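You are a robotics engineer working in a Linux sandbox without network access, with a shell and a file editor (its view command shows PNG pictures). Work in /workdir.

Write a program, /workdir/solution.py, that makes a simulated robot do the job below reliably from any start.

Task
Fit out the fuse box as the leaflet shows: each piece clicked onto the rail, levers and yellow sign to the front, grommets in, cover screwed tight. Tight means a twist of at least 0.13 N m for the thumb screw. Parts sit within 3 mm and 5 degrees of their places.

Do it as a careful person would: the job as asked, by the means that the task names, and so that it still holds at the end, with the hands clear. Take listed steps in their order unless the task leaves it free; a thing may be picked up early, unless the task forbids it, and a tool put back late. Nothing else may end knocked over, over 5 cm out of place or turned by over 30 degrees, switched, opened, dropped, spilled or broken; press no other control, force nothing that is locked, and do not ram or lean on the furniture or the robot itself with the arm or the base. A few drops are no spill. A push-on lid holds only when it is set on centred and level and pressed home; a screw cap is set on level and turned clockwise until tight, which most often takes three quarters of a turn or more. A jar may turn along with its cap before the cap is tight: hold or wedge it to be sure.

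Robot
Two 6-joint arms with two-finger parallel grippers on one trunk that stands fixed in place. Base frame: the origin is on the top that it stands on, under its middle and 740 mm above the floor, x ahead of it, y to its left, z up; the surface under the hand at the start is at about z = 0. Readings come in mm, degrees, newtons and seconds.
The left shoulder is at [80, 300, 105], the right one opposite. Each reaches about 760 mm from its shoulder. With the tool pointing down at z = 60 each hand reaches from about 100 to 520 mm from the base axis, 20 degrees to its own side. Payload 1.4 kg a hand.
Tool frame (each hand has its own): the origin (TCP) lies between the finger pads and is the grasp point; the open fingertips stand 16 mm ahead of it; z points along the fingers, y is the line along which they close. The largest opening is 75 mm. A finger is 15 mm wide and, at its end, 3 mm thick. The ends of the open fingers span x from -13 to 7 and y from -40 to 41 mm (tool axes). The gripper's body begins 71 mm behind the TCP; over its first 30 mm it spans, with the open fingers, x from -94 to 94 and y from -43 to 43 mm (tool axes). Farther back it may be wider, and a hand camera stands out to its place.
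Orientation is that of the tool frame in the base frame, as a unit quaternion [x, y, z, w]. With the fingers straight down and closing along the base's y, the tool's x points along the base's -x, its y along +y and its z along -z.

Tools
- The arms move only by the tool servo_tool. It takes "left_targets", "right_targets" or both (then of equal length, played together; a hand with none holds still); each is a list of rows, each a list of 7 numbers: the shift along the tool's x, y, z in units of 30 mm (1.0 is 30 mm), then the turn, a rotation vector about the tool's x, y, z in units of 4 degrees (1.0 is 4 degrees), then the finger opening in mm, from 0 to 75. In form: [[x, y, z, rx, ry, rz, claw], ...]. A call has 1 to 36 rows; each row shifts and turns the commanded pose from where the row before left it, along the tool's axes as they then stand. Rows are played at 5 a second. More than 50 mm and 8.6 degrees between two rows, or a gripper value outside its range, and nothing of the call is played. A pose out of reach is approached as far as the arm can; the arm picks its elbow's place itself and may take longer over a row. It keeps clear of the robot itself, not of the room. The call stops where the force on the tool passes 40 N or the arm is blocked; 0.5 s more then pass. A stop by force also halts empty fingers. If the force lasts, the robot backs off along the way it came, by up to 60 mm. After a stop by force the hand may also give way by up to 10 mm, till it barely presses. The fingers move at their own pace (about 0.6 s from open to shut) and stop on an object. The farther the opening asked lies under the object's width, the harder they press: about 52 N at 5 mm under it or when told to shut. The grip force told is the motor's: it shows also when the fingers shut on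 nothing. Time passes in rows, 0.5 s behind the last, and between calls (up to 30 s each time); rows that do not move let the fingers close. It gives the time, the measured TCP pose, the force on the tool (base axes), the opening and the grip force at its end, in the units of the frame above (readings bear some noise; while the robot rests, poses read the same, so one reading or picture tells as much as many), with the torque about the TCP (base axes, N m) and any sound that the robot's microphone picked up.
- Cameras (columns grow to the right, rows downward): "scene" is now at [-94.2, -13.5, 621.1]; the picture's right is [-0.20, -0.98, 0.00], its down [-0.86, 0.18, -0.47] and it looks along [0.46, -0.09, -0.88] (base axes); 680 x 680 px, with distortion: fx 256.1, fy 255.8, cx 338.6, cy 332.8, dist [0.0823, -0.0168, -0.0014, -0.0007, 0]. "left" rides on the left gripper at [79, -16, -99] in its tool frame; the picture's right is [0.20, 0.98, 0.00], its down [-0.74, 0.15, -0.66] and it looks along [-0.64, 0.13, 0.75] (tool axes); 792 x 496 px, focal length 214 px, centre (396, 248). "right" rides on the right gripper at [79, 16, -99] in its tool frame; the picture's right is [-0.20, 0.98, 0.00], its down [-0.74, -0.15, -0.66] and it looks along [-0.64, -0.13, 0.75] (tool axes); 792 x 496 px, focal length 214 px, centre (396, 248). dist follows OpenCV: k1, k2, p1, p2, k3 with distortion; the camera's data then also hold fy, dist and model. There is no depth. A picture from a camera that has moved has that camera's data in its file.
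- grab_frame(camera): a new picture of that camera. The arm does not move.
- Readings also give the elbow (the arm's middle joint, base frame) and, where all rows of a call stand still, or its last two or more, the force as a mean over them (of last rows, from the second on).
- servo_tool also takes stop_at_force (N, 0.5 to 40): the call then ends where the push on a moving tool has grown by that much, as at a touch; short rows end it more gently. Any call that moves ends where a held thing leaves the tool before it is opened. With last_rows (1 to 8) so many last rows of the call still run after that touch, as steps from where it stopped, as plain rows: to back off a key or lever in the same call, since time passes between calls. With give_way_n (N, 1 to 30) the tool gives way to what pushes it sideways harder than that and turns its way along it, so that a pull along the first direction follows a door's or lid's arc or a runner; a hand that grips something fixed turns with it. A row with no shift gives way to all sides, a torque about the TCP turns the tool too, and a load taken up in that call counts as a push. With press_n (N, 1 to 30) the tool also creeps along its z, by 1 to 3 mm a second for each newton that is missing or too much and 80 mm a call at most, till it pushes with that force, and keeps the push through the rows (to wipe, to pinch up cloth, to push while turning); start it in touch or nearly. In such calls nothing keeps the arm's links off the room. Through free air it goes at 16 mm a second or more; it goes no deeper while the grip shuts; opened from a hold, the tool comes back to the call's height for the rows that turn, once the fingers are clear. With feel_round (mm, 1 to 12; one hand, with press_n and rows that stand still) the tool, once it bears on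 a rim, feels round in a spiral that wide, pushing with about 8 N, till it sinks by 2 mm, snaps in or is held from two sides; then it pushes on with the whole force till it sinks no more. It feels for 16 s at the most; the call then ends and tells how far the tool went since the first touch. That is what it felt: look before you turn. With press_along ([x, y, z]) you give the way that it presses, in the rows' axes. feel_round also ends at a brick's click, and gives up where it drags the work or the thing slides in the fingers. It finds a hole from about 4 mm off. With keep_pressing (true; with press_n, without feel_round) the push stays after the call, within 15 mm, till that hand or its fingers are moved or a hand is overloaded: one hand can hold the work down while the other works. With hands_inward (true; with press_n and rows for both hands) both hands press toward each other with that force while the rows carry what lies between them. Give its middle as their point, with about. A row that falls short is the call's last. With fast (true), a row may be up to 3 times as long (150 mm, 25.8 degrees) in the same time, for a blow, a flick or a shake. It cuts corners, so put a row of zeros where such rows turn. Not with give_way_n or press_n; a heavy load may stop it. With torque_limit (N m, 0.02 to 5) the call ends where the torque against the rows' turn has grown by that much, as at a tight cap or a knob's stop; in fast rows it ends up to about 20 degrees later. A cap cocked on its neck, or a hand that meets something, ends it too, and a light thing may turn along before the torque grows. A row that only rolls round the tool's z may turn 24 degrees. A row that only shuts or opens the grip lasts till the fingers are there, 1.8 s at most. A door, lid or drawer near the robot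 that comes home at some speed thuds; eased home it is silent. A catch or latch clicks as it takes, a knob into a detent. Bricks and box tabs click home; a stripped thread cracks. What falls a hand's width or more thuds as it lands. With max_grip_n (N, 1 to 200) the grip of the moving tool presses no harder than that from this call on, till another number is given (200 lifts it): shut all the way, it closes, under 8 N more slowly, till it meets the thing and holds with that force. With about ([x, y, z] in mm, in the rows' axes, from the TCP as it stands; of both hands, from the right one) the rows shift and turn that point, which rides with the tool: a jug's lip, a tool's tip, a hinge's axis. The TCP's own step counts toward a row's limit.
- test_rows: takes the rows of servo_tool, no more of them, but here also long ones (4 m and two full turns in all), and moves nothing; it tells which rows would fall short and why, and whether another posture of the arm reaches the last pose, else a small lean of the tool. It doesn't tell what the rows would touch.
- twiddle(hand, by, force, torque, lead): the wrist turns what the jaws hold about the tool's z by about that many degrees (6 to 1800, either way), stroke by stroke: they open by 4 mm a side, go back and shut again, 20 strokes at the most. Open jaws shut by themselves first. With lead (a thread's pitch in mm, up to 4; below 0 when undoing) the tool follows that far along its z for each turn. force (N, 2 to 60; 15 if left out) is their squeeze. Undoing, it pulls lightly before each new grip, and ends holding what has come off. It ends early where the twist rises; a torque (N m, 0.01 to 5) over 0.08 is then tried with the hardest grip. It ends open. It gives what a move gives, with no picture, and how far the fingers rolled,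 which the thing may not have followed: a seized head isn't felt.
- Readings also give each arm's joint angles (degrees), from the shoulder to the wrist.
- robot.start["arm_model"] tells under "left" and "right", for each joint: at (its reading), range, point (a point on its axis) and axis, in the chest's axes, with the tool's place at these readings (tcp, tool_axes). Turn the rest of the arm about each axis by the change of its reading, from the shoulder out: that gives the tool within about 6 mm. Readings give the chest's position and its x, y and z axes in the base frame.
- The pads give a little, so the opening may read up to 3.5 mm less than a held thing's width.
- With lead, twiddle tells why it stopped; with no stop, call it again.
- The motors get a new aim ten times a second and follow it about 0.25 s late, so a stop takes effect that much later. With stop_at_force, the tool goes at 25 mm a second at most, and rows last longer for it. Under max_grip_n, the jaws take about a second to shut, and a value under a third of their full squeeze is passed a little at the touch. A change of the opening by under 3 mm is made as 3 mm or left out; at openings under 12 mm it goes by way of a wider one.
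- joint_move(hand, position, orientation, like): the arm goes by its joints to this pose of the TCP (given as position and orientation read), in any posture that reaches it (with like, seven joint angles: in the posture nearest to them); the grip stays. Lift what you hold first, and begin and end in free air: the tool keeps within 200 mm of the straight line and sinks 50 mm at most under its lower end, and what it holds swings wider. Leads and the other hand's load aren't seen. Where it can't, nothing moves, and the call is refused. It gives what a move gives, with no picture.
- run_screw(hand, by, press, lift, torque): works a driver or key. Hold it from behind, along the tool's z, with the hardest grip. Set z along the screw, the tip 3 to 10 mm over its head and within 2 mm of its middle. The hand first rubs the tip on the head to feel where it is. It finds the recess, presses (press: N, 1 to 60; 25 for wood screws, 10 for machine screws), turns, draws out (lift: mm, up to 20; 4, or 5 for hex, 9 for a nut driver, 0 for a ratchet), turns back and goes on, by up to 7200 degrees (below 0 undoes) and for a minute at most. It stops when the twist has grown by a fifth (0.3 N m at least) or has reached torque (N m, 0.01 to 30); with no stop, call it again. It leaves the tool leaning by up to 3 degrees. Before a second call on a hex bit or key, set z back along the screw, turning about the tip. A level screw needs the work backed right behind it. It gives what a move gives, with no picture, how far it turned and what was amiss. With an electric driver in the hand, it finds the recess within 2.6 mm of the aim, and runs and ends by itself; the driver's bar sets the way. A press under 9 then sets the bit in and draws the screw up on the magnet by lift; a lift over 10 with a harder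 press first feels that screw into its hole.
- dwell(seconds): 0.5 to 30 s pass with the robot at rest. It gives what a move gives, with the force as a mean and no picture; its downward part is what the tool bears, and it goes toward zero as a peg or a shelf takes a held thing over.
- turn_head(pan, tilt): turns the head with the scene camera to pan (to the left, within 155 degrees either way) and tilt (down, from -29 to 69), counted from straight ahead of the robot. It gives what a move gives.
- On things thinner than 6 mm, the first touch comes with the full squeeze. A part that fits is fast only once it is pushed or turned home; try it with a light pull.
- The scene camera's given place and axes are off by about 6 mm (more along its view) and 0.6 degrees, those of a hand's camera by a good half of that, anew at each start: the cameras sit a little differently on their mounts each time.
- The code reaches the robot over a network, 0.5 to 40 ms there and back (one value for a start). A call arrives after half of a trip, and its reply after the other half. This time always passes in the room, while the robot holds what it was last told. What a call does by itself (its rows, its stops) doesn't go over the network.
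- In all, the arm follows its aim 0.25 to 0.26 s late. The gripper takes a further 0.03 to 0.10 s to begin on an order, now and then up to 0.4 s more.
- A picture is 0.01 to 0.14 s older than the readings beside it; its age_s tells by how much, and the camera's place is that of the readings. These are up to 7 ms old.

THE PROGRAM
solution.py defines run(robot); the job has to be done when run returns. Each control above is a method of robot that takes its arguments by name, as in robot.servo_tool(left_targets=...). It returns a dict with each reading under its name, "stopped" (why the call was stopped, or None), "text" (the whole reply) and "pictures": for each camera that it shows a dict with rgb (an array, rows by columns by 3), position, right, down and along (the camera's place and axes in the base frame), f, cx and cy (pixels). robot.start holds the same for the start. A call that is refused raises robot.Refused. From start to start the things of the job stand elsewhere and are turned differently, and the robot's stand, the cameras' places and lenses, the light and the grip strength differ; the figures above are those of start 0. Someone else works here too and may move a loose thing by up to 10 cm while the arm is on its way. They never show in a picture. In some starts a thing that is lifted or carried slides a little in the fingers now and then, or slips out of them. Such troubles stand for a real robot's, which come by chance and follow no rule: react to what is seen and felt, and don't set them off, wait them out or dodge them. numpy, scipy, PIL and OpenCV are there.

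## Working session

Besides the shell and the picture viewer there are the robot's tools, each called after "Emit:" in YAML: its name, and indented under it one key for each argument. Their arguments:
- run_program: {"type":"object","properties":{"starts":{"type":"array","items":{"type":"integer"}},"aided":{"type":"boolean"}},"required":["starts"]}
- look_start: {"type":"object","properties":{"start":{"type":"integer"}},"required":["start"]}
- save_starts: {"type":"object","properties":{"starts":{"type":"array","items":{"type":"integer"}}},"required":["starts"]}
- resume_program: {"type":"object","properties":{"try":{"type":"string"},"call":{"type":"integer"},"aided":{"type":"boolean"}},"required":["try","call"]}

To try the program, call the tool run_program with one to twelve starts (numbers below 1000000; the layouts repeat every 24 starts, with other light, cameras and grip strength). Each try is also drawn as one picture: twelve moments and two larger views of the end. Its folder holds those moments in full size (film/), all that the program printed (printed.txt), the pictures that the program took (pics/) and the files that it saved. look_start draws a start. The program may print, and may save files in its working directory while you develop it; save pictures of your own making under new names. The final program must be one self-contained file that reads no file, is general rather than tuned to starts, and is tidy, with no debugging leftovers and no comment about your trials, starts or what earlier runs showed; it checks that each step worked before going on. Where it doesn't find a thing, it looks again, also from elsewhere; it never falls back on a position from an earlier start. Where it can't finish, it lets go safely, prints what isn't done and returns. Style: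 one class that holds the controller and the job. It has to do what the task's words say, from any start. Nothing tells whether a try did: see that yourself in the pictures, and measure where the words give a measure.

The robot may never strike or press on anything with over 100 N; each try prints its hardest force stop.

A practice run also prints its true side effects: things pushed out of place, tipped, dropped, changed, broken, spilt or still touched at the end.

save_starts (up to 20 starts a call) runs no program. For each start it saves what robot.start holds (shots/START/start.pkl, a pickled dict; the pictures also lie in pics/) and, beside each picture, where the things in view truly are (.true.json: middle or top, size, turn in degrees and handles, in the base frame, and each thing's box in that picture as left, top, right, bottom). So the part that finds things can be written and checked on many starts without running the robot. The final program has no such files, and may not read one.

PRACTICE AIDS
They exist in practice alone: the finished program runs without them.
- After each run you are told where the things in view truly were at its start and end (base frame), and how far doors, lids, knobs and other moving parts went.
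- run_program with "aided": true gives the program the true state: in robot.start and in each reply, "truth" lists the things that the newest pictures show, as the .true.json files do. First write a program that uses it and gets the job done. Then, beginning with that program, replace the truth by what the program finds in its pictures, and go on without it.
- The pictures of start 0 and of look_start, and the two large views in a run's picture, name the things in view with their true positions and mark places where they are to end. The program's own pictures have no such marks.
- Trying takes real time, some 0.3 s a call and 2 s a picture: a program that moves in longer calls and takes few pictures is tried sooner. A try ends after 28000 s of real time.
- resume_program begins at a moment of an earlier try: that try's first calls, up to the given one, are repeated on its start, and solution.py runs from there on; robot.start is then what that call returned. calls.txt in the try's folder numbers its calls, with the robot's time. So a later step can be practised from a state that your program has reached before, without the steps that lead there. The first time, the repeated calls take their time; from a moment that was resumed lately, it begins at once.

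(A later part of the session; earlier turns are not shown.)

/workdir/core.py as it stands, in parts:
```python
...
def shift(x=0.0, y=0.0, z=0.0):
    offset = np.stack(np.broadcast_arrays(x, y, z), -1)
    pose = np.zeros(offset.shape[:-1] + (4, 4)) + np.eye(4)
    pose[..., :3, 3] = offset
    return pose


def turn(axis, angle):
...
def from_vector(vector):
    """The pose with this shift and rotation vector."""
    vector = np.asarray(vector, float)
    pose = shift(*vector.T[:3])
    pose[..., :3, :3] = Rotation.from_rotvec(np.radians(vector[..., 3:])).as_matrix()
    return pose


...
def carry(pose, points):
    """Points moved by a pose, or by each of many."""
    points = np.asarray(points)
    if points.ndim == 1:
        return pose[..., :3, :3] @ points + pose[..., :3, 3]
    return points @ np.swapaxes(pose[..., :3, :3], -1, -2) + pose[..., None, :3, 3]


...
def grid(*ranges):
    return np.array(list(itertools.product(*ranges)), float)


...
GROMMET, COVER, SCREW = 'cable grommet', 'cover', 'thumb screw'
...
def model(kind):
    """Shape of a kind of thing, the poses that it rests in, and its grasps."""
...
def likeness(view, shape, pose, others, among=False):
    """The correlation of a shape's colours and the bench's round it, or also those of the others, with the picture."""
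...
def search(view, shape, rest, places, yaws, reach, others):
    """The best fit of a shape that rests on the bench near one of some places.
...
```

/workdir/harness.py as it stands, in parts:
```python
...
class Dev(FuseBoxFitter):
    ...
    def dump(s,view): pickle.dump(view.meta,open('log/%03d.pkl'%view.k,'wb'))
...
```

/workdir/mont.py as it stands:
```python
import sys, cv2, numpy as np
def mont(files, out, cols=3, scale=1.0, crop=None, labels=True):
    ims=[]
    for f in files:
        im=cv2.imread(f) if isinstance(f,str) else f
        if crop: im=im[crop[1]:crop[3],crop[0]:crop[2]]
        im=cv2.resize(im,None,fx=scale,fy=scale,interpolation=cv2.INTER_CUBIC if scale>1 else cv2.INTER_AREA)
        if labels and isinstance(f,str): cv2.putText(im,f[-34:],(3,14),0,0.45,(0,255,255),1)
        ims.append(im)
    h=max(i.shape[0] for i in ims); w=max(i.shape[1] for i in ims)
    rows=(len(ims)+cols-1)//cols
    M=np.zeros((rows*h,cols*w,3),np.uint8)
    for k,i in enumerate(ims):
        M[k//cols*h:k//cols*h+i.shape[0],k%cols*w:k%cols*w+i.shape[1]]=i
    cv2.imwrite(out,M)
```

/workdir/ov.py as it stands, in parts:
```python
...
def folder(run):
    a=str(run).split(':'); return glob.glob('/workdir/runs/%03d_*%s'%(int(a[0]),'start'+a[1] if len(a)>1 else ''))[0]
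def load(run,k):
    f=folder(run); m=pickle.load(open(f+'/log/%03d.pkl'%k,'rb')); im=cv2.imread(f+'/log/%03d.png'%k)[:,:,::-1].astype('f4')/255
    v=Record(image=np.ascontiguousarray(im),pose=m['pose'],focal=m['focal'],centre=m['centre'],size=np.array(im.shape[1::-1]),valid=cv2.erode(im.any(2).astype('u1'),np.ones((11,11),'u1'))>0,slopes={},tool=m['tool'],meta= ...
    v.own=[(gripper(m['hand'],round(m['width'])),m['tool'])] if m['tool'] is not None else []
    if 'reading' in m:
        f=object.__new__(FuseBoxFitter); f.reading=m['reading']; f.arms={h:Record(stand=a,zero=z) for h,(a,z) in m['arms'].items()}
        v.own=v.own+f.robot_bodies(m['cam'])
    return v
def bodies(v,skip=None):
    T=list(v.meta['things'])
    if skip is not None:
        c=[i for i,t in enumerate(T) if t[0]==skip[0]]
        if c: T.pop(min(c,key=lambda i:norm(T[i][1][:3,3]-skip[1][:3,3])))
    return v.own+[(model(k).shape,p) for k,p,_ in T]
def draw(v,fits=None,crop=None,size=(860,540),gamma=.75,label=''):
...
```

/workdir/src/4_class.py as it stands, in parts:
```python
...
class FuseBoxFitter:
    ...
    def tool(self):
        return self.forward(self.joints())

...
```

```bash
cd /workdir; sed -n '181,312p' src/2_shapes.py
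```

```text
TIP = np.array([0, 0, 15.0])
FINGER = np.array([(7, 16), (-7, 16), (-29, -12), (-61, -50), (7, -50)], float)     # tool x, z


def pinches(site, width, face, barred, leans, cost=0.0):
    """Grasps that close along the y axis of a site in a thing.

    For each lean from the site's -z, and for both ways round, the fingers are set so that
    they cover most of the face and stay out of what is barred. Both are rectangles
    (x, x, z, z) of the site.
    """
    inner = grid(np.arange(-30, 7, 1.5), np.arange(-10, 15.5, 1.5))
    inner = inner[inner[:, 0] > np.interp(inner[:, 1], FINGER[3:0:-1, 1], FINGER[3:0:-1, 0])]
    edge = np.vstack([np.linspace(a, b, 30) for a, b in zip(FINGER, np.roll(FINGER, -1, 0))])
    xs, zs = np.arange(face[0] - 20, face[1] + 20, .5), np.arange(face[2] - 20, face[3] + 20, .5)
    middle = np.reshape(face, (2, 2)).mean(1)

    def count(points, x0, x1, z0, z1):
        x, z = xs[:, None] + points[:, 0], zs[:, None] + points[:, 1]
        return ((x > x0) & (x < x1)).astype('f4') @ ((z > z0) & (z < z1)).astype('f4').T

    grasps = []
    for lean, way in itertools.product(leans, (0, 180)):
        tool = turn(Y, 180 + lean) @ turn(Z, way)
        plane = tool[np.ix_((X, Z), (X, Z))].T
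        area = count(inner @ plane, *face) * 1.5 ** 2
        blocked = sum(count(edge @ plane, *part) for part in barred) > 0
        pad = middle - np.array([-2, 5]) @ plane
        merit = np.where(blocked, -np.inf, area - 12 * np.hypot(xs[:, None] - pad[0], zs - pad[1]))
        i, k = np.unravel_index(merit.argmax(), merit.shape)
        if area[i, k] > 55:
            pose = site @ shift(xs[i], 0, zs[k]) @ tool
            grasps.append(Record(pose=pose, held=pose, width=width, lean=lean, cost=cost + 150 / area[i, k], seats=False))
    return grasps


FAR = 500
MIRROR = (np.eye(4), turn(Z, 180))


@functools.lru_cache
def piece_grasps(half):
    grasps = []
    for side in MIRROR:
        across_nose = pinches(side, 45, (-half, half, SHOULDER, NOSE),
                              [(-half - 2, half + 2, -FAR, SHOULDER + 2)] + [(half - 2, FAR, -FAR, NOSE + 3)],
                              (12, 0, -12, -24, -36, -44, -50, -56, -66, -78, -90, -105, -120, -130, -136))
        for grasp in across_nose:
            lever = abs((grasp.pose @ inv(FLANGE) - grasp.pose)[X, 3])
            grasp.seats = side is MIRROR[0] and grasp.lean >= -24 and lever < 85
            grasp.cost += grasp.seats * lever / 40
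        grasps += across_nose
        for end in BOTH:
            site = side @ shift(0, 0, SHOULDER / 2) @ turn(X, -90 * end)
            across_end = pinches(site, SHOULDER, (-half, half, 22.5, 40.5),
                                 [(-half - 2, half + 2, -FAR, 25), (half - 2.5, FAR, -FAR, FAR)],
                                 (-46, -54, -70, -90, -110, -126, -134), cost=1.0)
            grasps += across_end
    return grasps + pinches(turn(Z, 90), 2 * half, (-22.5, 22.5, 40, NOSE), [], (-50, -35, -18, 0, 18, 35, 50), cost=1.0)


def all_round(site, width, face, cost):
    """Grasps on a face from all sides, with the fingers kept short of its far edges."""
    x0, x1, z0, z1 = face
    grasps = []
    for lean in (quarter + more for quarter in range(-180, 180, 90) for more in (0, 22, 40, 50, 68)):
        x, _, z = turn(Y, 180 + lean)[:3, Z]
        beyond = (((x1 - 2, FAR, -FAR, FAR), x), ((-FAR, x0 + 2, -FAR, FAR), -x),
                  ((-FAR, FAR, z1 - 2, FAR), z), ((-FAR, FAR, -FAR, z0 + 2), -z))
        grasps += pinches(site, width, face, [part for part, towards in beyond if towards > .5], (lean,), cost)
    return grasps


def seating(grasps, most):
    for grasp in grasps:
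        grasp.seats = abs(grasp.lean) <= most
    return grasps


@functools.lru_cache
def model(kind):
    """Shape of a kind of thing, the poses that it rests in, and its grasps."""
    upright, grasps, lies = [np.eye(4)], [], [(np.eye(4), 180)]
    if kind in CAPS:
        shape, grasps = solid(piece_parts(kind), 2), piece_grasps(half_width(kind))
        rests = upright + [shift(z=half_width(kind)) @ turn(Y, 90 * s) @ shift(z=-31) for s in BOTH]
        lies = lies + [(rests[1], 360)]
    elif kind == GROMMET:
        shape, middle = solid(grommet_parts(), 1.5), shift(z=13.4)
        rests = upright + [shift(z=height) @ way @ inv(middle) for height, way in (
            (6.6, turn(X, 90)), (6.6, turn(X, -90)), (16.8, turn(Y, 90)), (16.8, turn(Y, -90)), (13.4, turn(X, 180)))]
        lies = lies + [(rests[1], 180), (rests[3], 180)]
        grasps = seating(pinches(np.eye(4), 13.5, (-17, 17, 8, 26.8), [(-FAR, FAR, -FAR, 9)],
                                 (-45, -35, -22, -10, 0, 10, 22, 35, 45)), 45)
        grasps += (all_round(middle, 13.5, (-17, 17, -13.4, 13.4), 2)
                   + all_round(middle @ turn(Z, 90), 34, (-6.8, 6.8, -13.4, 13.4), 1)
                   + all_round(middle @ turn(X, 90), 26.8, (-17, 17, -6.8, 6.8), 1))
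    elif kind == SCREW:
        shape, rests = solid(screw_parts(), 1.5), [shift(z=9.3) @ turn(Y, 90) @ shift(z=-22), shift(z=3)]
        head = (-7, 7, NECK, HEAD)
        grasps = seating(pinches(np.eye(4), 18.6, head, [(-FAR, FAR, -FAR, 15), (7, FAR, -FAR, NECK)], (0, -15, -30))
                         + pinches(np.eye(4), 18.6, head, [(-FAR, FAR, -FAR, 15), (7.5, FAR, -FAR, FAR)],
                                   (-45, -52, -60, -75, -90, -105, -120, -135)), 60)
        lies = [(rests[0], 360)]
        for grasp in grasps:
            grasp.cost += 3 * (grasp.lean != 0)
        grasps += pinches(shift(z=HEAD / 2) @ turn(X, 90), HEAD, (-7, 7, -7, 7), [(7, FAR, -FAR, FAR)],
                          (-50, -70, -90, -110, -130), cost=4)
    elif kind == COVER:
        shape, rests = solid(cover_parts(), 4), upright
        for y, x in itertools.product((-52, 52), (-14, 0, 14)):
            grasps += seating(pinches(shift(x, y), 12, (-18, 18, PLATE, 20), [(-FAR, FAR, -FAR, PLATE + 2.5)],
                                      (-30, -15, 0, 15, 30), cost=abs(x) / 14), 30)
    else:
        parts = {BOX: box_parts, HOLDER: holder_parts, LEAFLET: leaflet_parts}[kind]()
        shape, rests = solid(parts, {BOX: 5, HOLDER: 2, LEAFLET: 12}[kind]), upright
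    hull = solid([(part, WHITE) for part in shape.parts if np.ptp(part, axis=0).min() > 1], 14)
    return Record(shape=shape, rests=rests, lies=lies, grasps=grasps, skin=np.vstack([hull.points, hull.corners[::2]]))


def levelled(kind, pose):
    """The resting pose next to this one."""
    thing = model(kind)
    up = pose[2, :3]
    rest = max(thing.rests, key=lambda rest: rest[2, 2] * up[2] if kind == SCREW and abs(up[2]) > .7
               else -abs(rest[2, 2]) if kind == SCREW else rest[2, :3] @ up)
    axis = Z if abs(rest[2, 2]) < .5 else X
    heading = np.degrees(np.arctan2(pose[1, axis], pose[0, axis]) - np.arctan2(rest[1, axis], rest[0, axis]))
    level = turn(Z, heading) @ rest
    return shift(*(carry(pose, thing.shape.middle) - carry(level, thing.shape.middle))[:2]) @ level
```

```bash
cd /workdir; awk '/CHECKPOINT s13/,0' runs/055_start77/log.txt | grep -vE " box 0|see (screw h|cover)|leaflet [0-9]| (hook|touch|down|turned) " | cut -c1-150 | head -60
```

```text
759 t1390 CHECKPOINT s13 call 759
759 t1390 plan thumb screw right cost 10.9 lean -30 w 18.6 final 0.2s
763 t1397 #102 see thumb screw True 0.66 moved [ 0.7 -0.5 -1.1 -0.  -0.2 -0. ] facing 0.0 
773 t1410 #103 grip 0.54 n61 [ 4.  -0.5 -8.6  0.   0.2 -0. ] w 17.8
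779 t1417 over [-1.2 -0.3 15.9 -0.4  4.5 -0.2] lag [ 0.9  1.4 -5. ] F [-0.8, -1.9, 4.5] w 17.8
782 t1424 level [10.8 -2.1 14.6 -0.8 -2.3 -0.3] lag [-5.   4.5 -9.5] F [0.1, -0.3, 4.7] w 17.8
784 t1426 #104 grip 0.51 n57 [ 0.1 -0.  -0.2  0.   0.3 -0. ] w 17.8
786 t1430 over [ 1.3  0.4 14.7 -0.1 -5.2 -0.2] lag [ 1.4 -1.9  1.3] F [-2.2, 3.0, -1.7] w 17.8
789 t1437 level [ 4.8  1.  15.4  0.4 -1.9  0. ] lag [-17.8  11.6 -19.5] F [-0.8, 0.0, 5.7] w 17.8
791 t1438 #105 grip 0.56 n64 [-0.3  0.   0.2  0.   1.2 -0. ] w 17.8
793 t1442 over [-0.3 -1.3 14.6 -6.   0.5 -0.1] lag [ 1.3 -1.9  1.2] F [-0.7, 0.1, -0.3] w 17.8
796 t1449 level [ 2.8  0.9 14.7 -0.4 -1.3 -0. ] lag [ -6.3  10.8 -15.3] F [-1.2, 0.4, 5.5] w 17.6
798 t1450 #106 grip 0.49 n57 [ 0.8  0.1 -0.6  0.  -0.4 -0. ] w 17.6
802 t1456 over [-0.3  1.7 15.3  7.3  0.1 -0.3] lag [ 0.5 -4.5 -0.8] F [-0.4, 2.5, -0.8] w 17.8
805 t1463 level [ 4.5 -2.8 14.2 -0.2 -1.5 -0.1] lag [-10.4   2.6 -13.5] F [-0.9, 1.3, 6.5] w 17.8
807 t1465 #107 grip 0.55 n65 [-0.2 -0.   0.1 -0.  -0.   0. ] w 17.8
812 t1471 over [-1.5 -0.1 15.8  0.2  7.4 -0.1] lag [ 2.4 -1.4 -1.9] F [-1.0, 1.6, 0.6] w 17.8
815 t1478 level [11.2 -1.6 13.7 -0.7 -2.1 -0.1] lag [-5.9  4.6 -9. ] F [0.8, 0.0, 2.0] w 17.8
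817 t1479 #108 grip 0.54 n64 [ 0.3  0.1 -0.4 -0.   0.4  0. ] w 17.8
823 t1486 over [-0.1  1.1 13.   0.4 -7.8  0. ] lag [ 0.9 -0.7  1.8] F [-0.6, 0.5, 0.0] w 17.8
826 t1494 level [ 2.8  0.8 14.7  0.1 -1.8 -0.1] lag [-16.2  10.6 -19.1] F [-2.4, 0.7, 6.7] w 17.8
828 t1495 #109 grip 0.53 n62 [ 0.5  0.1 -0.7 -0.   0.2  0. ] w 17.8
830 t1499 over [-0.2 -1.7 14.5 -9.1  0.5 -0.2] lag [-0.7 -0.6  0.3] F [0.6, -1.3, 0.3] w 17.8
833 t1506 level [ 2.5 -1.4 14.6 -0.9 -1.4 -0.5] lag [ -5.   12.3 -15.2] F [-2.3, 1.4, 6.6] w 17.8
835 t1507 #110 grip 0.49 n53 [-3.1  0.  -7.9  0.  -0.  -0. ] w 17.8
841 t1516 over [ 3.   3.7 23.2 10.5 -1.6  0.6] lag [ -5.1  -0.8 -15.6] F [-1.8, 2.5, 6.7] w 17.8
844 t1523 level [ 7.1  3.5 22.6  1.3 -2.8  0.5] lag [-15.1  -0.4 -21.8] F [0.2, 0.9, 11.0] w 17.8
Trying again: the screw does not find its thread.
845 t1524 RECOVER thumb screw held True w 17.8 tool [ 297.8 -487.7  105. ]
849 t1532 #111 grip 0.35 n37 [ 0.  0. -0. -0. -0.  0.] w 17.8
Trying again: the hand is held up.
850 t1535 RECOVER thumb screw held True w 17.8 tool [ 453.9 -528.4   43. ]
854 t1542 #112 grip 0.39 n44 [ 0.  0. -0. -0. -0.  0.] w 17.8
Trying again: the hand is held up.
855 t1546 RECOVER thumb screw held True w 17.8 tool [ 444.2 -535.9   42.6]
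859 t1552 #113 grip 0.30 n32 [ 0.  0. -0. -0. -0.  0.] w 17.8
Trying again: the hand is held up.
860 t1556 RECOVER thumb screw held True w 17.8 tool [ 430.3 -560.    44.1]
864 t1562 #114 grip 0.32 n34 [ 0.  0. -0. -0. -0.  0.] w 17.8
Trying again: the hand is held up.
865 t1565 RECOVER thumb screw held True w 17.8 tool [ 424.6 -569.2   43.8]
869 t1572 #115 grip 0.62 n62 [-2.8  0.5 13.5  0.  -0.3 -0. ] w 17.8
877 t1583 #116 see thumb screw False 0.16 moved [ 0. -0.  0. -0. -0.  0.] facing 0.0 
Trying again: the thumb screw did not stay as it was set down.
877 t1583 RECOVER thumb screw held False w 37.8 tool [ 443.7 -494.6   78.2]
878 t1583   truth []
882 t1590 #118 id [ 405.3 -516.2] 52 -> None | thum 0.59/86/0.30/1.0
882 t1590 #118 id [ 468.3 -374. ] 18 -> None | 
882 t1590 #118 id [ 466.1 -452.3] 12 -> None | red  0.50/55/0.43/0.8
885 t1620 #119 id [ 408.1 -516.7] 119 -> None | blue 0.41/27/-0.02/0.0
888 t1634 #120 id [ 407.3 -517.2] 151 -> None | 
897 t1661 agreement [ 407. -518.   16.] [0.27, 0.41, 0.41]
897 t1661 agreement [ 408. -518.   16.] [0.27, 0.39, 0.43]
897 t1661 plan thumb screw right cost inf lean 0 w 18.6 final 2.4s
897 t1661 DRAG thumb screw [ 407.2 -518.1] [-9.1 33.8] lean 0 ytilt -0.00
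900 t1674 #124 see thumb screw True 0.78 moved [  0.9  -0.1  -0.2  -0.1   0.1 148.5] facing 0.0 
904 t1681 on top  lag [-0.1  0.6 -4.1] F [0.7, 0.6, 0.7] w 9.9
905 t1684 dragged  lag [1.9 1.7 1.7] F [1.6, 0.0, 0.0] w 9.9
908 t1687 #125 see thumb screw True 0.00 moved [ -0.  -24.   17.8 -78.3  -0.   -0. ] facing 0.0 
908 t1687 plan thumb screw right cost inf lean 0 w 18.6 final 3.4s
```

```bash
cd /workdir; python ov.py 55:77 103,105,110,115,120,124 auto; grep -hE "grip .* w 1[678]" runs/055_start{72,78,79,80,81,82,83}/log.txt | cut -c1-80 | awk '{$1="";$2="";print}' | head -24
```

```text
  #150 grip 0.76 n85 [ 0.8 0.1 -1.7 -0. 0.1 0. ] w 18.0
  #152 grip 0.90 n85 [-1.4 0.1 -3.1 0. 0.8 -0. ] w 17.6
  #96 grip 0.88 n74 [ 3.4 0. 0.2 0. -0.3 0. ] w 17.7
  #102 grip 0.88 n68 [ 0.4 0.3 -0.6 0.1 2.8 0. ] w 17.9
  #100 grip 0.74 n58 [ 0.8 0.1 -1.5 0. -2.1 -0. ] w 17.9
  #102 grip 0.79 n62 [-0.5 0.1 -0.1 0. -0.7 0. ] w 17.9
  #92 grip 0.67 n56 [-0.9 0.1 -0. 0. -1. 0. ] w 18.1
  #94 grip 0.74 n58 [ 0.1 0.2 -0.4 -0. -0.2 -0. ] w 18.0
  #108 grip 0.80 n59 [-0.6 0.1 -0.6 0. -1.1 -0. ] w 18.0
  #113 grip 0.79 n58 [ 1.3 0.1 -1.3 0. -0.7 -0. ] w 17.8
  #105 grip 0.82 n67 [ 3.2 0.2 0.1 0. -0.2 0. ] w 18.1
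  #107 grip 0.78 n77 [-0.6 0.2 0.7 -0.1 1.5 0. ] w 17.8
  #98 grip 0.93 n68 [-1.3 0.2 -1.5 -0. -0.7 0. ] w 18.1
  #100 grip 0.75 n56 [-0.3 0.2 0.5 0. -0.2 -0. ] w 17.9
```

View /workdir/v/a.png

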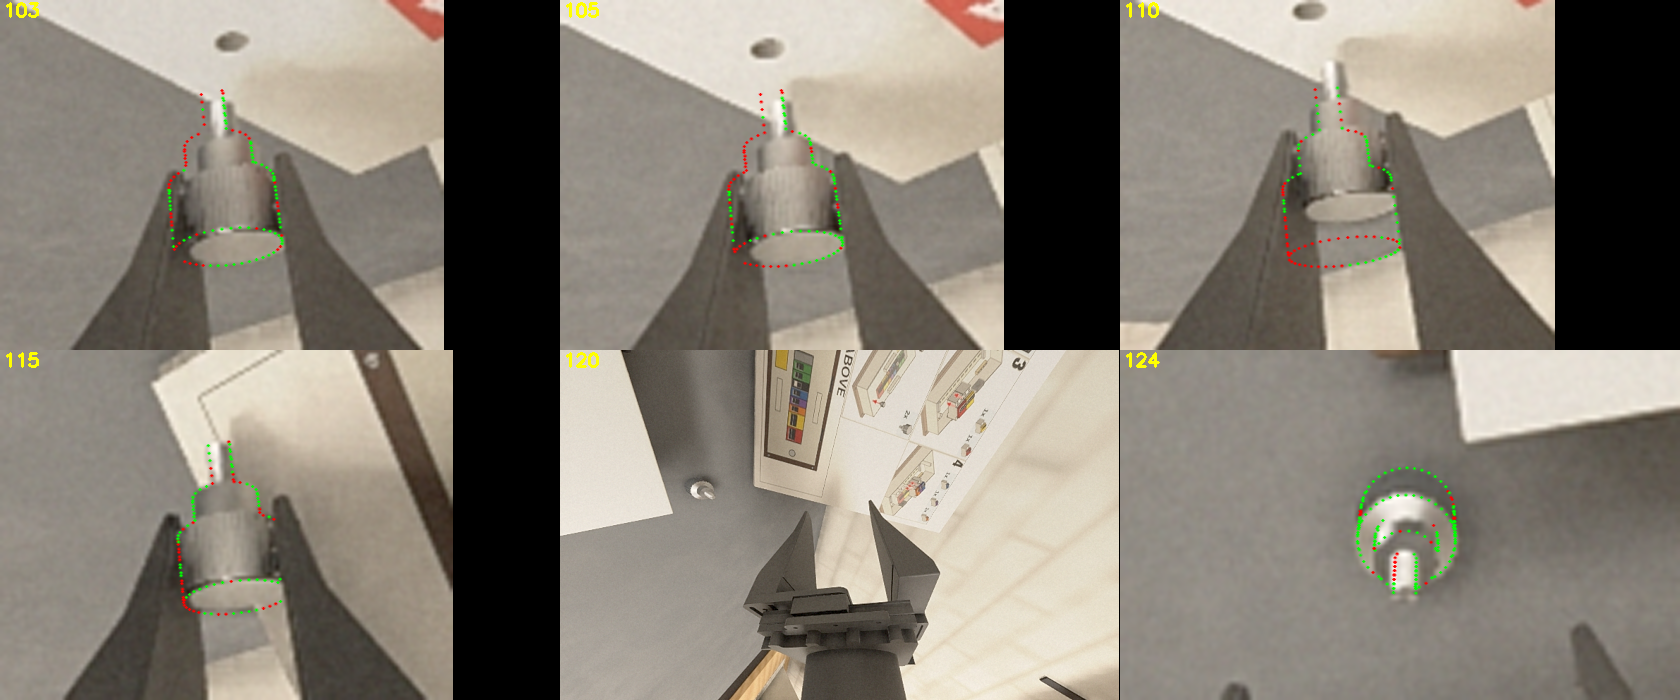

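```bash
cd /workdir; echo == 78; grep -B6 -A12 "DRAG thumb" runs/055_start78/log.txt | cut -c1-140; echo == 81; grep -B14 -A22 "does not get tight" runs/055_start81/log.txt | grep -E "twists|STOP|Trying|CHECK" | cut -c1-120;  echo == 83; grep -B14 -A22 "does not get tight" runs/055_start83/log.txt | grep -E "twists|STOP|Trying|CHECK"| cut -c1-120; for n in 72 83; do grep -B2 -A6 "cover is not where" runs/055_start$n/log.txt | cut -c1-130; done
```

```text
== 78
734 t1298 level [ 0.9 -0.1  7.2 -0.2  0.3  0.1] lag [ 1.7 -7.1 -5.7] F [1.0, 0.8, 3.5] w 17.7
743 t1309 down [-1.5 -1.8  5.2 -0.5  0.6 15.1] lag [ 1.3 -3.8 -6.8] F [1.1, 0.2, 3.2] w 17.7
745 t1312 turned [ -0.6  -0.1   5.1  -0.3   0.1 -19.9] lag [-0.6 -1.7 -2. ] F [-0.6, 0.4, 0.0] w 17.7
746 t1314 pull [  0.7   0.8   5.5  -0.2   0.1 -20.3] lag [ 2.9  7.7 14.9] F [2.6, 2.8, -5.4] w 17.7
749 t1318 CHECKPOINT s13 call 749
749 t1318 plan thumb screw left cost inf lean 0 w 18.6 final 1.8s
749 t1318 DRAG thumb screw [ 219.4 -111.8] [-42.4  42.4] lean 4 ytilt 0.00
753 t1328 #97 see thumb screw True 0.55 moved [ 0.1 16.9  2.7 31.9 -0.  -0. ] facing 0.0 
757 t1334 on top  lag [-0.3  1.1 -1.8] F [0.2, -2.2, 2.0] w 9.4
758 t1338 dragged  lag [-27.3  45.6  -3.1] F [4.9, -8.3, -1.2] w 9.0
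761 t1342 #98 see thumb screw False 0.00 moved [ 0.  0. -0.  0.  0. -0.] facing 0.0 
Trying again: the thumb screw is not where it was drawn to.
761 t1342 RECOVER thumb screw held False w 49.5 tool [ 207.3 -136.4   59.4]
762 t1342   truth []
766 t1353 #100 see screw holder True 0.82 moved [-0.4  0.4  0.2  0.3  0.1 -2.3] facing 0.0 
766 t1353   stand 0.18/23/0.12
766 t1353   stand 0.68/84/0.83
766 t1353 plan thumb screw left cost 5.5 lean 0 w 18.6 final 0.3s
769 t1357 #101 see screw holder True 0.85 moved [-0.1 -2.  -0.6 -0.1 -0.  -0.2] facing 0.0 
== 81
921 t1664 twists [0, 0, 0, 0, 0]
928 t1684 twists [0, 0, 0, 0, 0]
935 t1705 twists [0, 0, 0, 0, 0]
942 t1726 twists [0, 0, 0, 0, 0]
950 t1749 twists [0, 0, 0, 0, 0]
957 t1770 twists [0, 0, 0, 0, 0]
964 t1795 twists [0, 0, 0, 0, 0]
972 t1820 twists [0, 0, 0, 0, 0]
979 t1841 twists [0, 0, 0, 0, 0]
987 t1867 twists [0, 0, 0, 0, 0]
995 t1892 twists [0, 0, 0, 0, 0]
   [997] STOP stopped in row 7 (left hand): the held thing left the tool; the commanded pose is now the measured one
1002 t1909 twists [0, 0, 0, 0, 0]
   [1003] STOP stopped in row 4 (left hand): the torque grew by the amount asked; the commanded pose is now the measured
Trying again: the screw does not get tight.
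1013 t1923 twists [0, 0, 0, 0, 0]
1020 t1948 twists [0, 0, 0, 0, 0]
   [1021] STOP stopped in row 4 (left hand): the torque grew by the amount asked; the commanded pose is now the measured
1030 t1956 twists [0.3, 0.28, 0.34, 0.42, 0.41]
1032 t1959 CHECKPOINT s15 call 1032
1039 t1969 twists [0, 0, 0, 0, 0]
1046 t1991 twists [0, 0, 0, 0, 0]
1053 t2013 twists [0, 0, 0, 0, 0]
1060 t2034 twists [0, 0, 0, 0, 0]
1067 t2055 twists [0, 0, 0, 0, 0]
1074 t2076 twists [0, 0, 0, 0, 0]
1081 t2098 twists [0, 0, 0, 0, 0]
1088 t2121 twists [0, 0, 0, 0, 0]
1095 t2142 twists [0, 0, 0, 0, 0]
   [1097] STOP stopped in row 15 (left hand): the torque grew by the amount asked; the commanded pose is now the measure
1106 t2165 twists [0.18, 0.19, 0.3, 0.22, 0.21]
1108 t2168 CHECKPOINT s16 call 1108
== 83
792 t1468 twists [0, 0, 0, 0, 0]
799 t1489 twists [0, 0, 0, 0, 0]
806 t1511 twists [0, 0, 0, 0, 0]
814 t1532 twists [0, 0, 0, 0, 0]
822 t1554 twists [0, 0, 0, 0, 0]
830 t1576 twists [0, 0, 0, 0, 0]
838 t1597 twists [0, 0, 0, 0, 0]
846 t1619 twists [0, 0, 0, 0, 0]
854 t1644 twists [0, 0, 0, 0, 0]
862 t1669 twists [0, 0, 0, 0, 0]
870 t1694 twists [0, 0, 0, 0, 0]
878 t1719 twists [0, 0, 0, 0, 0]
886 t1744 twists [0, 0, 0, 0, 0]
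894 t1768 twists [0, 0, 0, 0, 0]
Trying again: the screw does not get tight.
907 t1802 twists [0, 0, 0, 0, 0]
   [908] STOP stopped in row 3 (left hand): the torque grew by the amount asked; the commanded pose is now the measured 
917 t1810 twists [0.21, 0.37, 0.32, 0.34, 0.43]
919 t1813 CHECKPOINT s15 call 919
925 t1822 twists [0, 0, 0, 0, 0]
932 t1844 twists [0, 0, 0, 0, 0]
939 t1865 twists [0, 0, 0, 0, 0]
946 t1887 twists [0, 0, 0, 0, 0]
953 t1908 twists [0, 0, 0, 0, 0]
960 t1929 twists [0, 0, 0, 0, 0]
967 t1950 twists [0, 0, 0, 0, 0]
974 t1971 twists [0, 0, 0, 0, 0]
981 t1992 twists [0, 0, 0, 0, 0]
989 t2015 twists [0, 0, 0, 0, 0]
997 t2041 twists [0, 0, 0, 0, 0]
1005 t2062 twists [0, 0, 0, 0, 0]
   [1006] STOP stopped in row 11 (left hand): the torque grew by the amount asked; the commanded pose is now the measure
1015 t2077 twists [0.25, 0.3, 0.26, 0.31, 0.32]
1017 t2079 CHECKPOINT s16 call 1017
968 t1899 plan cover right cost 4.4 lean -30 w 12 final 0.1s
972 t1905 #144 see cover False 0.41 moved [0. 0. 0. 0. 0. 0.] facing 4.3 
Trying again: the cover is not where it was.
972 t1905 RECOVER cover held False w 32.0 tool [ 526.8 -348.7   62.3]
973 t1905   truth []
977 t1910 #146 id [ 610.9 -423.1] 444 -> cover | cabl 0.46/69/0.33/0.4 cabl 0.51/77/0.39/0.4 cabl 0.42/75/0.38/0.6 thum 0.71/100/0
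977 t1910 plan cover right cost 5.0 lean -30 w 12 final 0.1s
981 t1922 #147 see cover True 0.85 moved [ 2.2  0.7 -0.1 -0.1  0.1  0.2] facing 13.8 
992 t1939 #148 grip 0.69 n259 [ 0.7 -0.6  0.  -0.1 -0.1  0.2] w 12.8
664 t1247 plan cover left cost 4.0 lean 0 w 12 final 0.4s
667 t1252 #92 see cover False 0.10 moved [0. 0. 0. 0. 0. 0.] facing 2.9 
Trying again: the cover is not where it was.
667 t1252 RECOVER cover held False w 32.0 tool [321.5 105.3  63.9]
668 t1252   truth []
672 t1258 #94 id [169.4  34.6] 219 -> cover | red  0.44/137/0.53/0.7 blan 0.45/135/0.41/0.5 cabl 0.48/86/0.40/0.1 cabl 0.70/122/0.
672 t1258 plan cover left cost 3.9 lean 0 w 12 final 0.1s
675 t1268 #95 see cover True 0.85 moved [-1.3 -0.6 -0.5 -0.2 -0.1 -0.1] facing 7.3 
675 t1268 #95 see screw holder True 0.78 moved [-1.  -0.4 -0.1 -0.5 -0.1  0.3] facing 0.0 
```

```bash
cd /workdir; grep -nE "thumb screw|stand 0|screw holder" runs/055_start78/log.txt | grep -vE "id .*-> (None|[a-su-z])" | cut -c1-150 | head -24; grep -B16 -A3 "blanking piece does not" runs/055_start72/log.txt | grep -E "level|pressed|Trying|grip" | cut -c1-130
```

```text
13:54 t98 #18 id [ 214.9 -115.1] 104 -> thumb screw | cabl 0.41/61/0.48/0.5 thum 0.66/98/0.52/0.7 scre 0.59/111/0.47/1.0 scre 0.47/140/0.59/1.0 scre 0
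17:54 t98   stand 0.85/119/0.78
26:57 t134 #19 id [464.3 572.7] 43 -> thumb screw | thum 0.63/108/0.76/0.4
29:61 t170 #20 see screw holder True 0.73 moved [ 0.9 -1.6  0.3 -0.4 -0.1 -0.3] facing 0.0 
30:61 t170   stand 0.71/97/0.88
46:  map screw holder [217.  -94.5   7.1]
64:72 t227 #23 see screw holder True 0.70 moved [ 1.1 -0.  -1.6  0.1 -0.1 -0. ] facing 0.0 
65:72 t227 #23 see thumb screw True 0.75 moved [ 1.8 -1.  -1.4  0.2  0.2  0. ] facing 0.0 
308:716 t1262 plan thumb screw left cost inf lean 0 w 18.6 final 5.5s
309:716 t1262 plan thumb screw left cost 5.2 lean 0 w 18.6 final 0.5s
310:716 t1262 plan thumb screw left cost 5.2 lean 0 w 18.6 final 0.4s
311:719 t1269 #95 see screw holder True 0.55 moved [-1.6  3.3  1.2 -0.   0.2  2.6] facing 0.0 
312:719 t1269 #95 see thumb screw True 0.66 moved [-3.3  0.5 -0.4  0.  -0.1  0. ] facing 0.0 
313:719 t1269 #95 see thumb screw True 0.10 moved [   0.2   -5.3   11.1 -136.5    0.     0. ] facing 0.0 
323:749 t1318 plan thumb screw left cost inf lean 0 w 18.6 final 1.8s
324:749 t1318 DRAG thumb screw [ 219.4 -111.8] [-42.4  42.4] lean 4 ytilt 0.00
325:753 t1328 #97 see thumb screw True 0.55 moved [ 0.1 16.9  2.7 31.9 -0.  -0. ] facing 0.0 
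328:761 t1342 #98 see thumb screw False 0.00 moved [ 0.  0. -0.  0.  0. -0.] facing 0.0 
329:Trying again: the thumb screw is not where it was drawn to.
330:761 t1342 RECOVER thumb screw held False w 49.5 tool [ 207.3 -136.4   59.4]
332:766 t1353 #100 see screw holder True 0.82 moved [-0.4  0.4  0.2  0.3  0.1 -2.3] facing 0.0 
333:766 t1353   stand 0.18/23/0.12
334:766 t1353   stand 0.68/84/0.83
335:766 t1353 plan thumb screw left cost 5.5 lean 0 w 18.6 final 0.3s
920 t1821 level [ 0.9 -1.5 11.4  0.9 -0.2 -0.1] lag [ 15.6   7.4 -13.4] F [-5.1, -3.1, 7.0] w 44.0
922 t1822 #138 grip 0.64 n93 [-0.  0.  0.  0.  0.  0.] w 44.0
927 t1832 level [ 1.3 -0.6 11.5  1.3 -0.2 -0.2] lag [ 14.9   7.4 -13.4] F [-4.2, -3.3, 7.1] w 44.0
929 t1833 #139 grip 0.64 n95 [-0.  0.  0.  0.  0.  0.] w 44.0
934 t1843 level [ 0.  -0.5 11.5  1.5  0.1 -0. ] lag [ 15.7   6.9 -13.3] F [-4.4, -3.6, 7.4] w 44.0
Trying again: the blanking piece does not click in.
939 t1856 #140 grip 0.83 n183 [ 0.6 -0.1 -0.2 -0.1 -0.6 -0. ] w 44.0
```

```bash
cd /workdir; sed -n 10,20p runs/055_start78/log.txt | cut -c1-220; grep -B26 "blanking piece does not" runs/055_start72/log.txt | head -12 | cut -c1-130; python - <<'EOF'
from ov import *
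mont([draw(load('55:78',18),size=(560,350),crop='auto'),draw(load('55:78',19),size=(560,350),crop='auto'),draw(load('55:72',138),size=(560,350),crop='auto')],'v/a.png',3)
EOF
```

```text
54 t98 #18 leaflet 49 
54 t98 #18 id [290.1  22.6] 329 -> cover | cabl 0.59/114/-0.05/0.7 cabl 0.55/108/-0.06/0.5 thum 0.68/102/0.27/0.4 cove 0.90/431/0.91/1.0
54 t98 #18 id [222.1 -50.4] 182 -> None | cabl 0.43/75/0.49/0.7 thum 0.52/80/0.61/0.1 scre 0.49/141/0.68/1.0
54 t98 #18 id [ 214.9 -115.1] 104 -> thumb screw | cabl 0.41/61/0.48/0.5 thum 0.66/98/0.52/0.7 scre 0.59/111/0.47/1.0 scre 0.47/140/0.59/1.0 scre 0.43/171/0.69/1.0
54 t98 #18 id [393.6 -88.2] 54 -> None | cabl 0.48/95/0.60/0.8
54 t98 #18 id [293.9 -99. ] 53 -> cable grommet | cabl 0.97/160/0.87/0.9 cabl 0.60/156/0.64/1.0 cabl 0.57/98/0.75/0.9 scre 0.44/138/0.32/0.3
54 t98 #18 id [ 231.  -116.3] 27 -> screw holder | cabl 0.42/63/0.48/1.0 thum 0.58/90/0.56/0.2 scre 0.58/111/0.51/1.0 scre 0.68/193/0.68/1.0 scre 0.50/171/0.70/0.9
54 t98   stand 0.85/119/0.78
57 t134 #19 leaflet 64 
57 t134 #19 id [ 55.5 691.9] 268 -> black shed trip | blac 0.93/157/0.88/1.0
57 t134 #19 id [456.6 513.5] 219 -> green lighting trip | gree 0.98/196/0.82/0.9
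909 t1804 beside [-3.7 -4.3 17.8  2.9  0.  -0. ] lag [0.1 0.5 0.8] F [1.5, 1.8, 0.9] w 44.0
910 t1806 against [ 2.9 -2.  17.6  3.3 -0.8 -0.2] lag [ 4.4 -4.5  1.5] F [-0.9, 1.6, 0.4] w 44.0
911 t1807 touch [ 2.3 -3.  10.7  3.7 -0.7 -0.3] lag [  3.8  -5.5 -10.7] F [0.2, 2.0, 8.7] w 44.0
912 t1808 hook [ 1.6  0.9 10.8  4.5 -0.5 -0.2] lag [24.  11.2 -4.9] F [-3.4, -1.1, 4.2] w 44.0
913 t1810 level [ 0.5 -1.2 11.7  0.9 -0.1  0.1] lag [ 15.5   7.  -13.7] F [-5.1, -2.9, 6.6] w 44.0
915 t1811 #137 grip 0.64 n93 [-0.1 -0.1  0.2  0.  -0.   0. ] w 44.0
915 t1811 #137 box 0.80 n331 [-0.5  1.2  0.5  0.1 -0.1  0.1]
916 t1816 beside [-3.  -3.9 17.8  3.   0.1 -0.1] lag [-0.7  1.   0.9] F [3.4, 3.0, 0.8] w 44.0
917 t1817 against [ 3.4 -3.7 18.   3.3 -0.8 -0.3] lag [ 5.2 -3.   1.2] F [-2.1, 0.6, -1.3] w 44.0
918 t1818 touch [ 2.8 -3.  10.8  4.1 -0.8 -0.3] lag [  4.   -4.6 -10.6] F [-1.4, 1.1, 5.6] w 44.0
919 t1820 hook [ 2.5  1.4 10.5  4.7 -0.6 -0.3] lag [23.5 11.5 -4.6] F [-5.7, -3.0, 4.2] w 44.0
920 t1821 level [ 0.9 -1.5 11.4  0.9 -0.2 -0.1] lag [ 15.6   7.4 -13.4] F [-5.1, -3.1, 7.0] w 44.0
```

View /workdir/v/a.png

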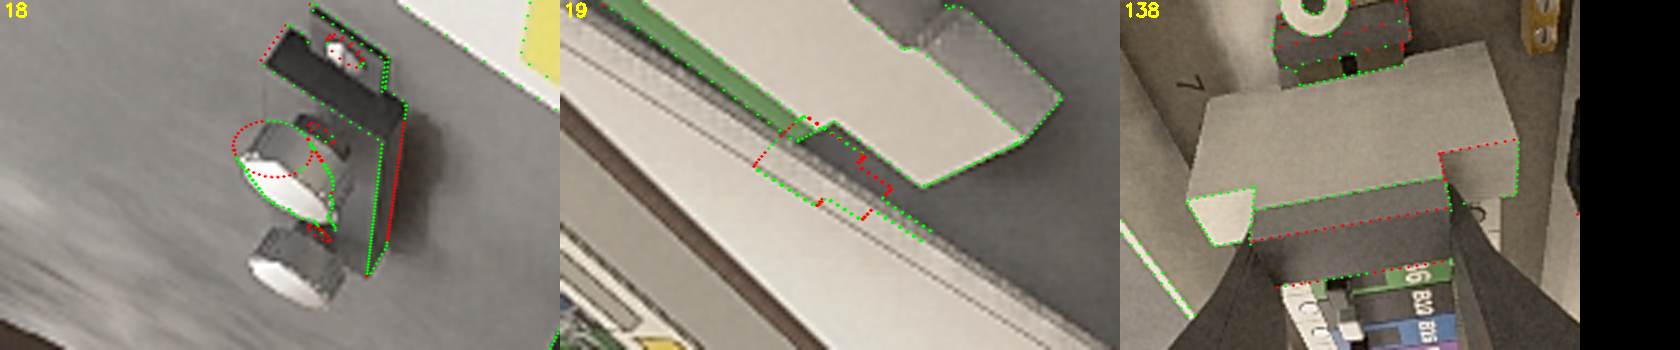

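```bash
cd /workdir; cat > t_sg.py <<'EOF'
from off import *
import core
cases=[]
for f in sorted(glob.glob('runs/05[3-5]_start*/log.txt'))+sorted(glob.glob('runs/04[01]_start*/log.txt')):
    run='%d:%s'%(int(f[5:8]),f.split('start')[1].split('/')[0]); fresh=False; prior=None
    for l in open(f):
        if ' plan thumb' in l: fresh=True
        m=re.search(r'#(\d+) grip ([\d.]+) n\d+ \[(.*)\] w 1[678]',l)
        if m:
            k=int(m[1]); v=load(run,k)
            if v.meta['held']!=SCREW: continue
            pose=[p for kk,p in v.meta['fits'] if kk==SCREW][0]; grip=inv(v.tool)@pose
            if fresh: prior=inv(from_vector(np.array(m[3].split(),float)))@grip if float(m[2])>.4 else None; group=len(cases)
            fresh=False
            if prior is not None: cases.append((run,k,prior,grip,float(m[2]),group))
pickle.dump(cases,open('sg.pkl','wb')); print(len(cases),len({c[5] for c in cases}))
d=np.array([carry(c[3],(0,0,15))-carry(c[2],(0,0,15)) for c in cases if c[4]>.65]); print(d.mean(0),d.std(0),abs(d).max(0))
for c in cases:
    if c[4]<.66: print(c[0],c[1],c[4],carry(c[3],(0,0,15))-carry(c[2],(0,0,15)),end=' | ')
EOF
python t_sg.py
```

```text
49 36
[-0.   0.1 -0.8] [1.5 0.1 1.8] [3.3 0.3 4.7]
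53:47 84 0.61 [-1.7  0.1  2.3] | 55:77 103 0.54 [ 4.1 -0.5 -8.6] | 55:77 104 0.51 [ 4.2 -0.5 -8.9] | 55:77 105 0.56 [ 4.1 -0.5 -9. ] | 55:77 106 0.49 [ 4.8 -0.4 -9.5] | 55:77 107 0.55 [ 4.6 -0.5 -9.4] | 55:77 108 0.54 [ 5.  -0.3 -9.9] | 55:77 109 0.53 [  5.5  -0.2 -10.7] | 55:77 110 0.49 [  2.4  -0.2 -18.6] | 55:77 111 0.35 [  2.7  -0.  -20.5] | 55:77 112 0.39 [  0.1  -0.1 -20.5] | 55:77 113 0.3 [ -2.5  -0.1 -19.2] | 55:77 114 0.32 [  0.2  -0.  -22.2] | 55:77 115 0.62 [-0.4  0.3 -5.1] | 41:11 99 0.62 [-2.1  0.1 -0.2] | 41:11 101 0.56 [-1.1  0.1  0.8] | 41:22 117 0.65 [-1.5  0.1  3.1] | 
```

```bash
cd /workdir; cat > t_sg2.py <<'EOF'
from off import *
cases=pickle.load(open('sg.pkl','rb')); shape=model(SCREW).shape; ims=[]
for run,k,prior,grip,sup,g in cases:
    if sup>.66 and run!='55:78': continue
    v=load(run,k); O=bodies(v,(SCREW,v.tool@grip)); ax=v.tool@turn(X,90); R=[]
    for dx,dz in grid((-6,-3,0,3,6),(-9,-6,-3,0,3,6)):
        f=fit(v,shape,v.tool@prior,O,IN_HAND,ax,v.tool@shift(dx,0,dz)@prior,(3,2,2))
        d=carry(inv(v.tool)@f.pose,(0,0,15))-carry(prior,(0,0,15))
        if all(norm(d-r[3])>1.5 for r in R): R.append((f.support,likeness(v,shape,f.pose,O),likeness(v,shape,f.pose,O,True),d,f.pose))
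    R.sort(key=lambda r:-r[0]); print(run,k,' | '.join('%.2f %.2f %.2f %s'%(r[0],r[1],r[2],r[3][[0,2]]) for r in R[:4]))
    if k in(103,110): ims.append(draw(v,[(SCREW,min(R[:4],key=lambda r:norm(r[3]))[4])],'auto',(560,350)))
mont(ims,'v/a.png',2)
EOF
python t_sg2.py
```

```text
53:47 84 0.65 -0.65 0.51 [-3.8  3.9] | 0.60 -0.63 0.52 [-1.7  2.3] | 0.57 -0.61 0.52 [ 0.4 -0.2] | 0.43 -0.51 0.51 [ 1.9 -3.4]
55:77 103 0.75 0.09 0.77 [-2.7 -0.8] | 0.66 0.07 0.75 [-1.1 -2.6] | 0.55 0.05 0.77 [-3.7  0.6] | 0.44 -0.16 0.75 [-1.4  1.1]
55:77 104 0.74 0.07 0.77 [-1.9 -1.7] | 0.57 -0.03 0.77 [-3.6  0.6] | 0.51 0.07 0.78 [-3.8 -1. ] | 0.44 -0.16 0.75 [-1.8  1.4]
55:77 105 0.80 0.08 0.78 [-2.8 -0.7] | 0.74 0.00 0.76 [-1.7 -1.8] | 0.47 -0.35 0.72 [-0.2  3.1] | 0.47 -0.02 0.77 [-4.9  2.3]
55:77 106 0.63 -0.05 0.76 [-2.6 -2.5] | 0.62 -0.01 0.77 [-3.8 -1.2] | 0.61 -0.02 0.78 [-4.  1.] | 0.53 -0.10 0.74 [-0.4 -3.1]
55:77 107 0.73 -0.06 0.75 [-2.1 -1.3] | 0.60 -0.04 0.74 [-2.2 -2.9] | 0.59 -0.01 0.75 [-4.2 -0.8] | 0.53 -0.22 0.75 [-1.9  1.1]
55:77 108 0.63 -0.02 0.75 [-3.8 -1.4] | 0.50 -0.02 0.75 [-1.2 -2.8] | 0.47 -0.30 0.75 [-1.9  1.8] | 0.44 -0.11 0.75 [-4.1 -3.2]
55:77 109 0.66 -0.05 0.76 [-3.3 -2. ] | 0.64 -0.05 0.78 [-2.9 -0.2] | 0.55 -0.13 0.74 [-0.1 -3.6] | 0.53 -0.25 0.76 [-2.   1.2]
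55:77 110 0.71 -0.07 0.75 [-2.4 -1.2] | 0.63 -0.04 0.76 [-3.9 -1.5] | 0.59 -0.07 0.75 [-2.5 -3. ] | 0.58 -0.02 0.80 [-6.2  3.7]
55:77 111 0.57 0.13 0.82 [-4.5  1.3] | 0.56 0.10 0.81 [-4.5 -0.5] | 0.54 0.06 0.81 [-3.  -2.3] | 0.42 -0.06 0.77 [-1.1  0.2]
55:77 112 0.62 0.09 0.81 [-3.  -0.4] | 0.51 0.05 0.80 [-2.  -3.5] | 0.50 0.07 0.82 [-3.1 -2.2] | 0.45 0.10 0.81 [-4.6 -0.4]
55:77 113 0.70 0.09 0.80 [-2.4 -1.2] | 0.59 0.07 0.79 [-2.6 -3. ] | 0.44 -0.08 0.76 [-1.1  0.2] | 0.38 -0.22 0.74 [-0.3  2.7]
55:77 114 0.58 0.10 0.80 [-3.5 -1.9] | 0.58 0.07 0.79 [-2.1 -3.5] | 0.43 -0.07 0.77 [-1.5  0.4] | 0.40 0.12 0.81 [-4.2  1.1]
55:77 115 0.66 0.03 0.79 [-3.7 -1.6] | 0.58 -0.05 0.77 [-1.8 -2.9] | 0.45 -0.36 0.75 [-0.1  2.9] | 0.44 -0.03 0.77 [-4.2 -3.2]
55:78 96 0.70 -0.73 0.38 [1.1 3.4] | 0.70 -0.69 0.38 [ 2.4 -0.5] | 0.69 -0.79 0.38 [-0.4  3.8] | 0.54 -0.62 0.39 [0.1 1.6]
55:78 102 0.79 -0.72 0.38 [-0.9  2.4] | 0.62 -0.68 0.34 [ 5.2 -5.3] | 0.61 -0.69 0.34 [ 5.3 -7.3] | 0.59 -0.78 0.36 [-2.4  2.5]
41:11 99 0.64 -0.50 0.57 [ 1.  -3.9] | 0.61 -0.53 0.59 [-2.2 -0.1] | 0.51 -0.42 0.56 [ 1.7 -5.8] | 0.49 -0.51 0.58 [-0.1 -2.5]
41:11 101 0.58 -0.53 0.52 [-1.   0.7] | 0.56 -0.54 0.51 [ 0.6 -1. ] | 0.48 -0.52 0.49 [ 0.9 -2.7] | 0.47 -0.46 0.45 [ 5.3 -7.6]
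41:22 117 0.64 -0.49 0.57 [-1.5  3.1] | 0.52 -0.52 0.57 [-5.  6.] | 0.45 -0.49 0.55 [-0.1  1.4] | 0.43 -0.40 0.48 [ 5.3 -6.1]
```

```bash
cd /workdir; sed -n 40,59p src/3_vision.py; grep -n "def densest" -A10 src/*.py; grep -n "def within" -A5 src/*.py; sed -n 28,50p src/2_shapes.py; python - <<'EOF'
import pickle,glob,re
from ov import folder
for run in ('51:8','52:21','55:75','55:77'):
    f=folder(run); calls=sorted({int(l.split()[0]) for l in open(f+'/log.txt') if 'agreement' in l})
    L=[(int(p[-7:-4]),pickle.load(open(p,'rb'))['call']) for p in sorted(glob.glob(f+'/log/*.pkl'))]
    print(run,[(c,[k for k,cc in L if cc<=c][-3:]) for c in calls], [l.strip()[:90] for l in open(f+'/log.txt') if 'agreement' in l and re.search(r'0\.[4-9]',l)][:3])
EOF
```

```text
def sample(image, pixels):
    """Image values at an array (rows, columns, 2) of places."""
    return cv2.remap(image, pixels.astype('f4'), None, cv2.INTER_LINEAR)


def cast(bodies, origin, directions, margin=0.0):
    """What rays meet first among bodies (shape, pose), grown by a margin, and the bench."""
    count = len(directions)
    hit = Record(depth=np.minimum(origin[2] / np.maximum(-directions[:, 2], 1e-6), 5000),
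                 colour=np.tile(BENCH, (count, 1)), normal=np.zeros((count, 3)),
                 body=np.full(count, -1), part=np.full(count, -1))
    for number, (shape, pose) in enumerate(bodies):
        start, local = carry(inv(pose), origin), directions @ pose[:3, :3]
        towards = shape.middle - start
        reach = local @ towards
        radius = shape.radius + 2 * margin
        near = np.nonzero((towards @ towards - reach ** 2 < radius ** 2) & (reach > -radius))[0]
        for k in np.array_split(near, len(near) // 4000 + 1) if len(near) else ():
            slope = (local[k] @ shape.planes[:, :3].T).astype('f4')
src/1_geometry.py:89:def densest(points, radius, weights=None):
src/1_geometry.py-90-    """Marks the points in the fullest ball of this radius."""
src/1_geometry.py-91-    if not len(points):
src/1_geometry.py-92-        return np.zeros(0, bool)
src/1_geometry.py-93-    near = norm(points[::len(points) // 200 + 1, None] - points, axis=2) < radius
src/1_geometry.py-94-    return near[np.argmax(near.sum(1) if weights is None else near @ weights)]
src/1_geometry.py-95-
src/1_geometry.py-96-
src/1_geometry.py-97-def rectangle(points, votes, angle):
src/1_geometry.py-98-    """The rectangle round the origin, turned by an angle, that holds most votes."""
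src/1_geometry.py-99-    steps = np.arange(-1500, 1501, 10)
src/1_geometry.py:84:def within(points, others, radius):
src/1_geometry.py-85-    """Which points lie near one of the others."""
src/1_geometry.py-86-    return cKDTree(others).query(points)[0] < radius if len(others) else np.zeros(len(points), bool)
src/1_geometry.py-87-
src/1_geometry.py-88-
src/1_geometry.py-89-def densest(points, radius, weights=None):
def solid(parts, step=3.0):
    """A shape made of convex parts (corners, colour), with points all along its edges."""
    planes, starts, points, along = [], [], [], []
    for corners, _ in parts:
        hull = ConvexHull(corners)
        faces = hull.equations
        starts.append(sum(map(len, planes)))
        planes.append(faces[np.unique(faces.round(4) + 0.0, axis=0, return_index=True)[1]])
        for face, side in zip(*np.nonzero(hull.neighbors > np.arange(len(faces))[:, None])):
            a, b = corners[np.delete(hull.simplices[face], side)]
            length = norm(b - a)
            if faces[face, :3] @ faces[hull.neighbors[face, side], :3] < .999 and length > .9:
                count = max(1, round(length / step))
                points.append(a + (b - a) * (np.arange(count)[:, None] + .5) / count)
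                along += [(b - a) / length] * count
    points, corners = np.vstack(points), np.vstack([part[0] for part in parts])
    keep = np.unique((points * 2 + .123).round(), axis=0, return_index=True)[1]
    middle = (corners.min(0) + corners.max(0)) / 2
    return Record(parts=[part[0] for part in parts], colours=np.array([part[1] for part in parts]),
                  planes=np.vstack(planes), starts=np.array(starts), corners=corners, middle=middle,
                  radius=norm(corners - middle, axis=1).max(), points=points[keep],
                  along=np.array(along)[keep], shiny=np.array([part[1] is METAL for part in parts]))

51:8 [(804, [23, 24, 25])] ['804 t1356 agreement [335. 482.  85.] [0.8, 0.74]', '804 t1356 agreement [280. 422.  83.] [0.44, 0.57]', '804 t1356 agreement [296. 398.  84.] [0.59, 0.09, 0.46]']
52:21 [(352, [45, 46, 47])] ['352 t1364 agreement [293. 677.  26.] [0.59, 0.94, 0.67]', '352 t1364 agreement [293. 676.  27.] [0.59, 0.94, 0.67]']
55:75 [(432, [80, 81, 82]), (441, [83, 84, 85]), (532, [110, 111, 112]), (543, [113, 114, 115]), (637, [138, 139, 140]), (646, [141, 142, 143])] ['432 t1002 agreement [266. 136.  24.] [0.07, 0.42, 0.08]']
55:77 [(897, [121, 122, 123])] ['897 t1661 agreement [ 407. -518.   16.] [0.27, 0.41, 0.41]', '897 t1661 agreement [ 408. -518.   16.] [0.27, 0.39, 0.43]']
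```

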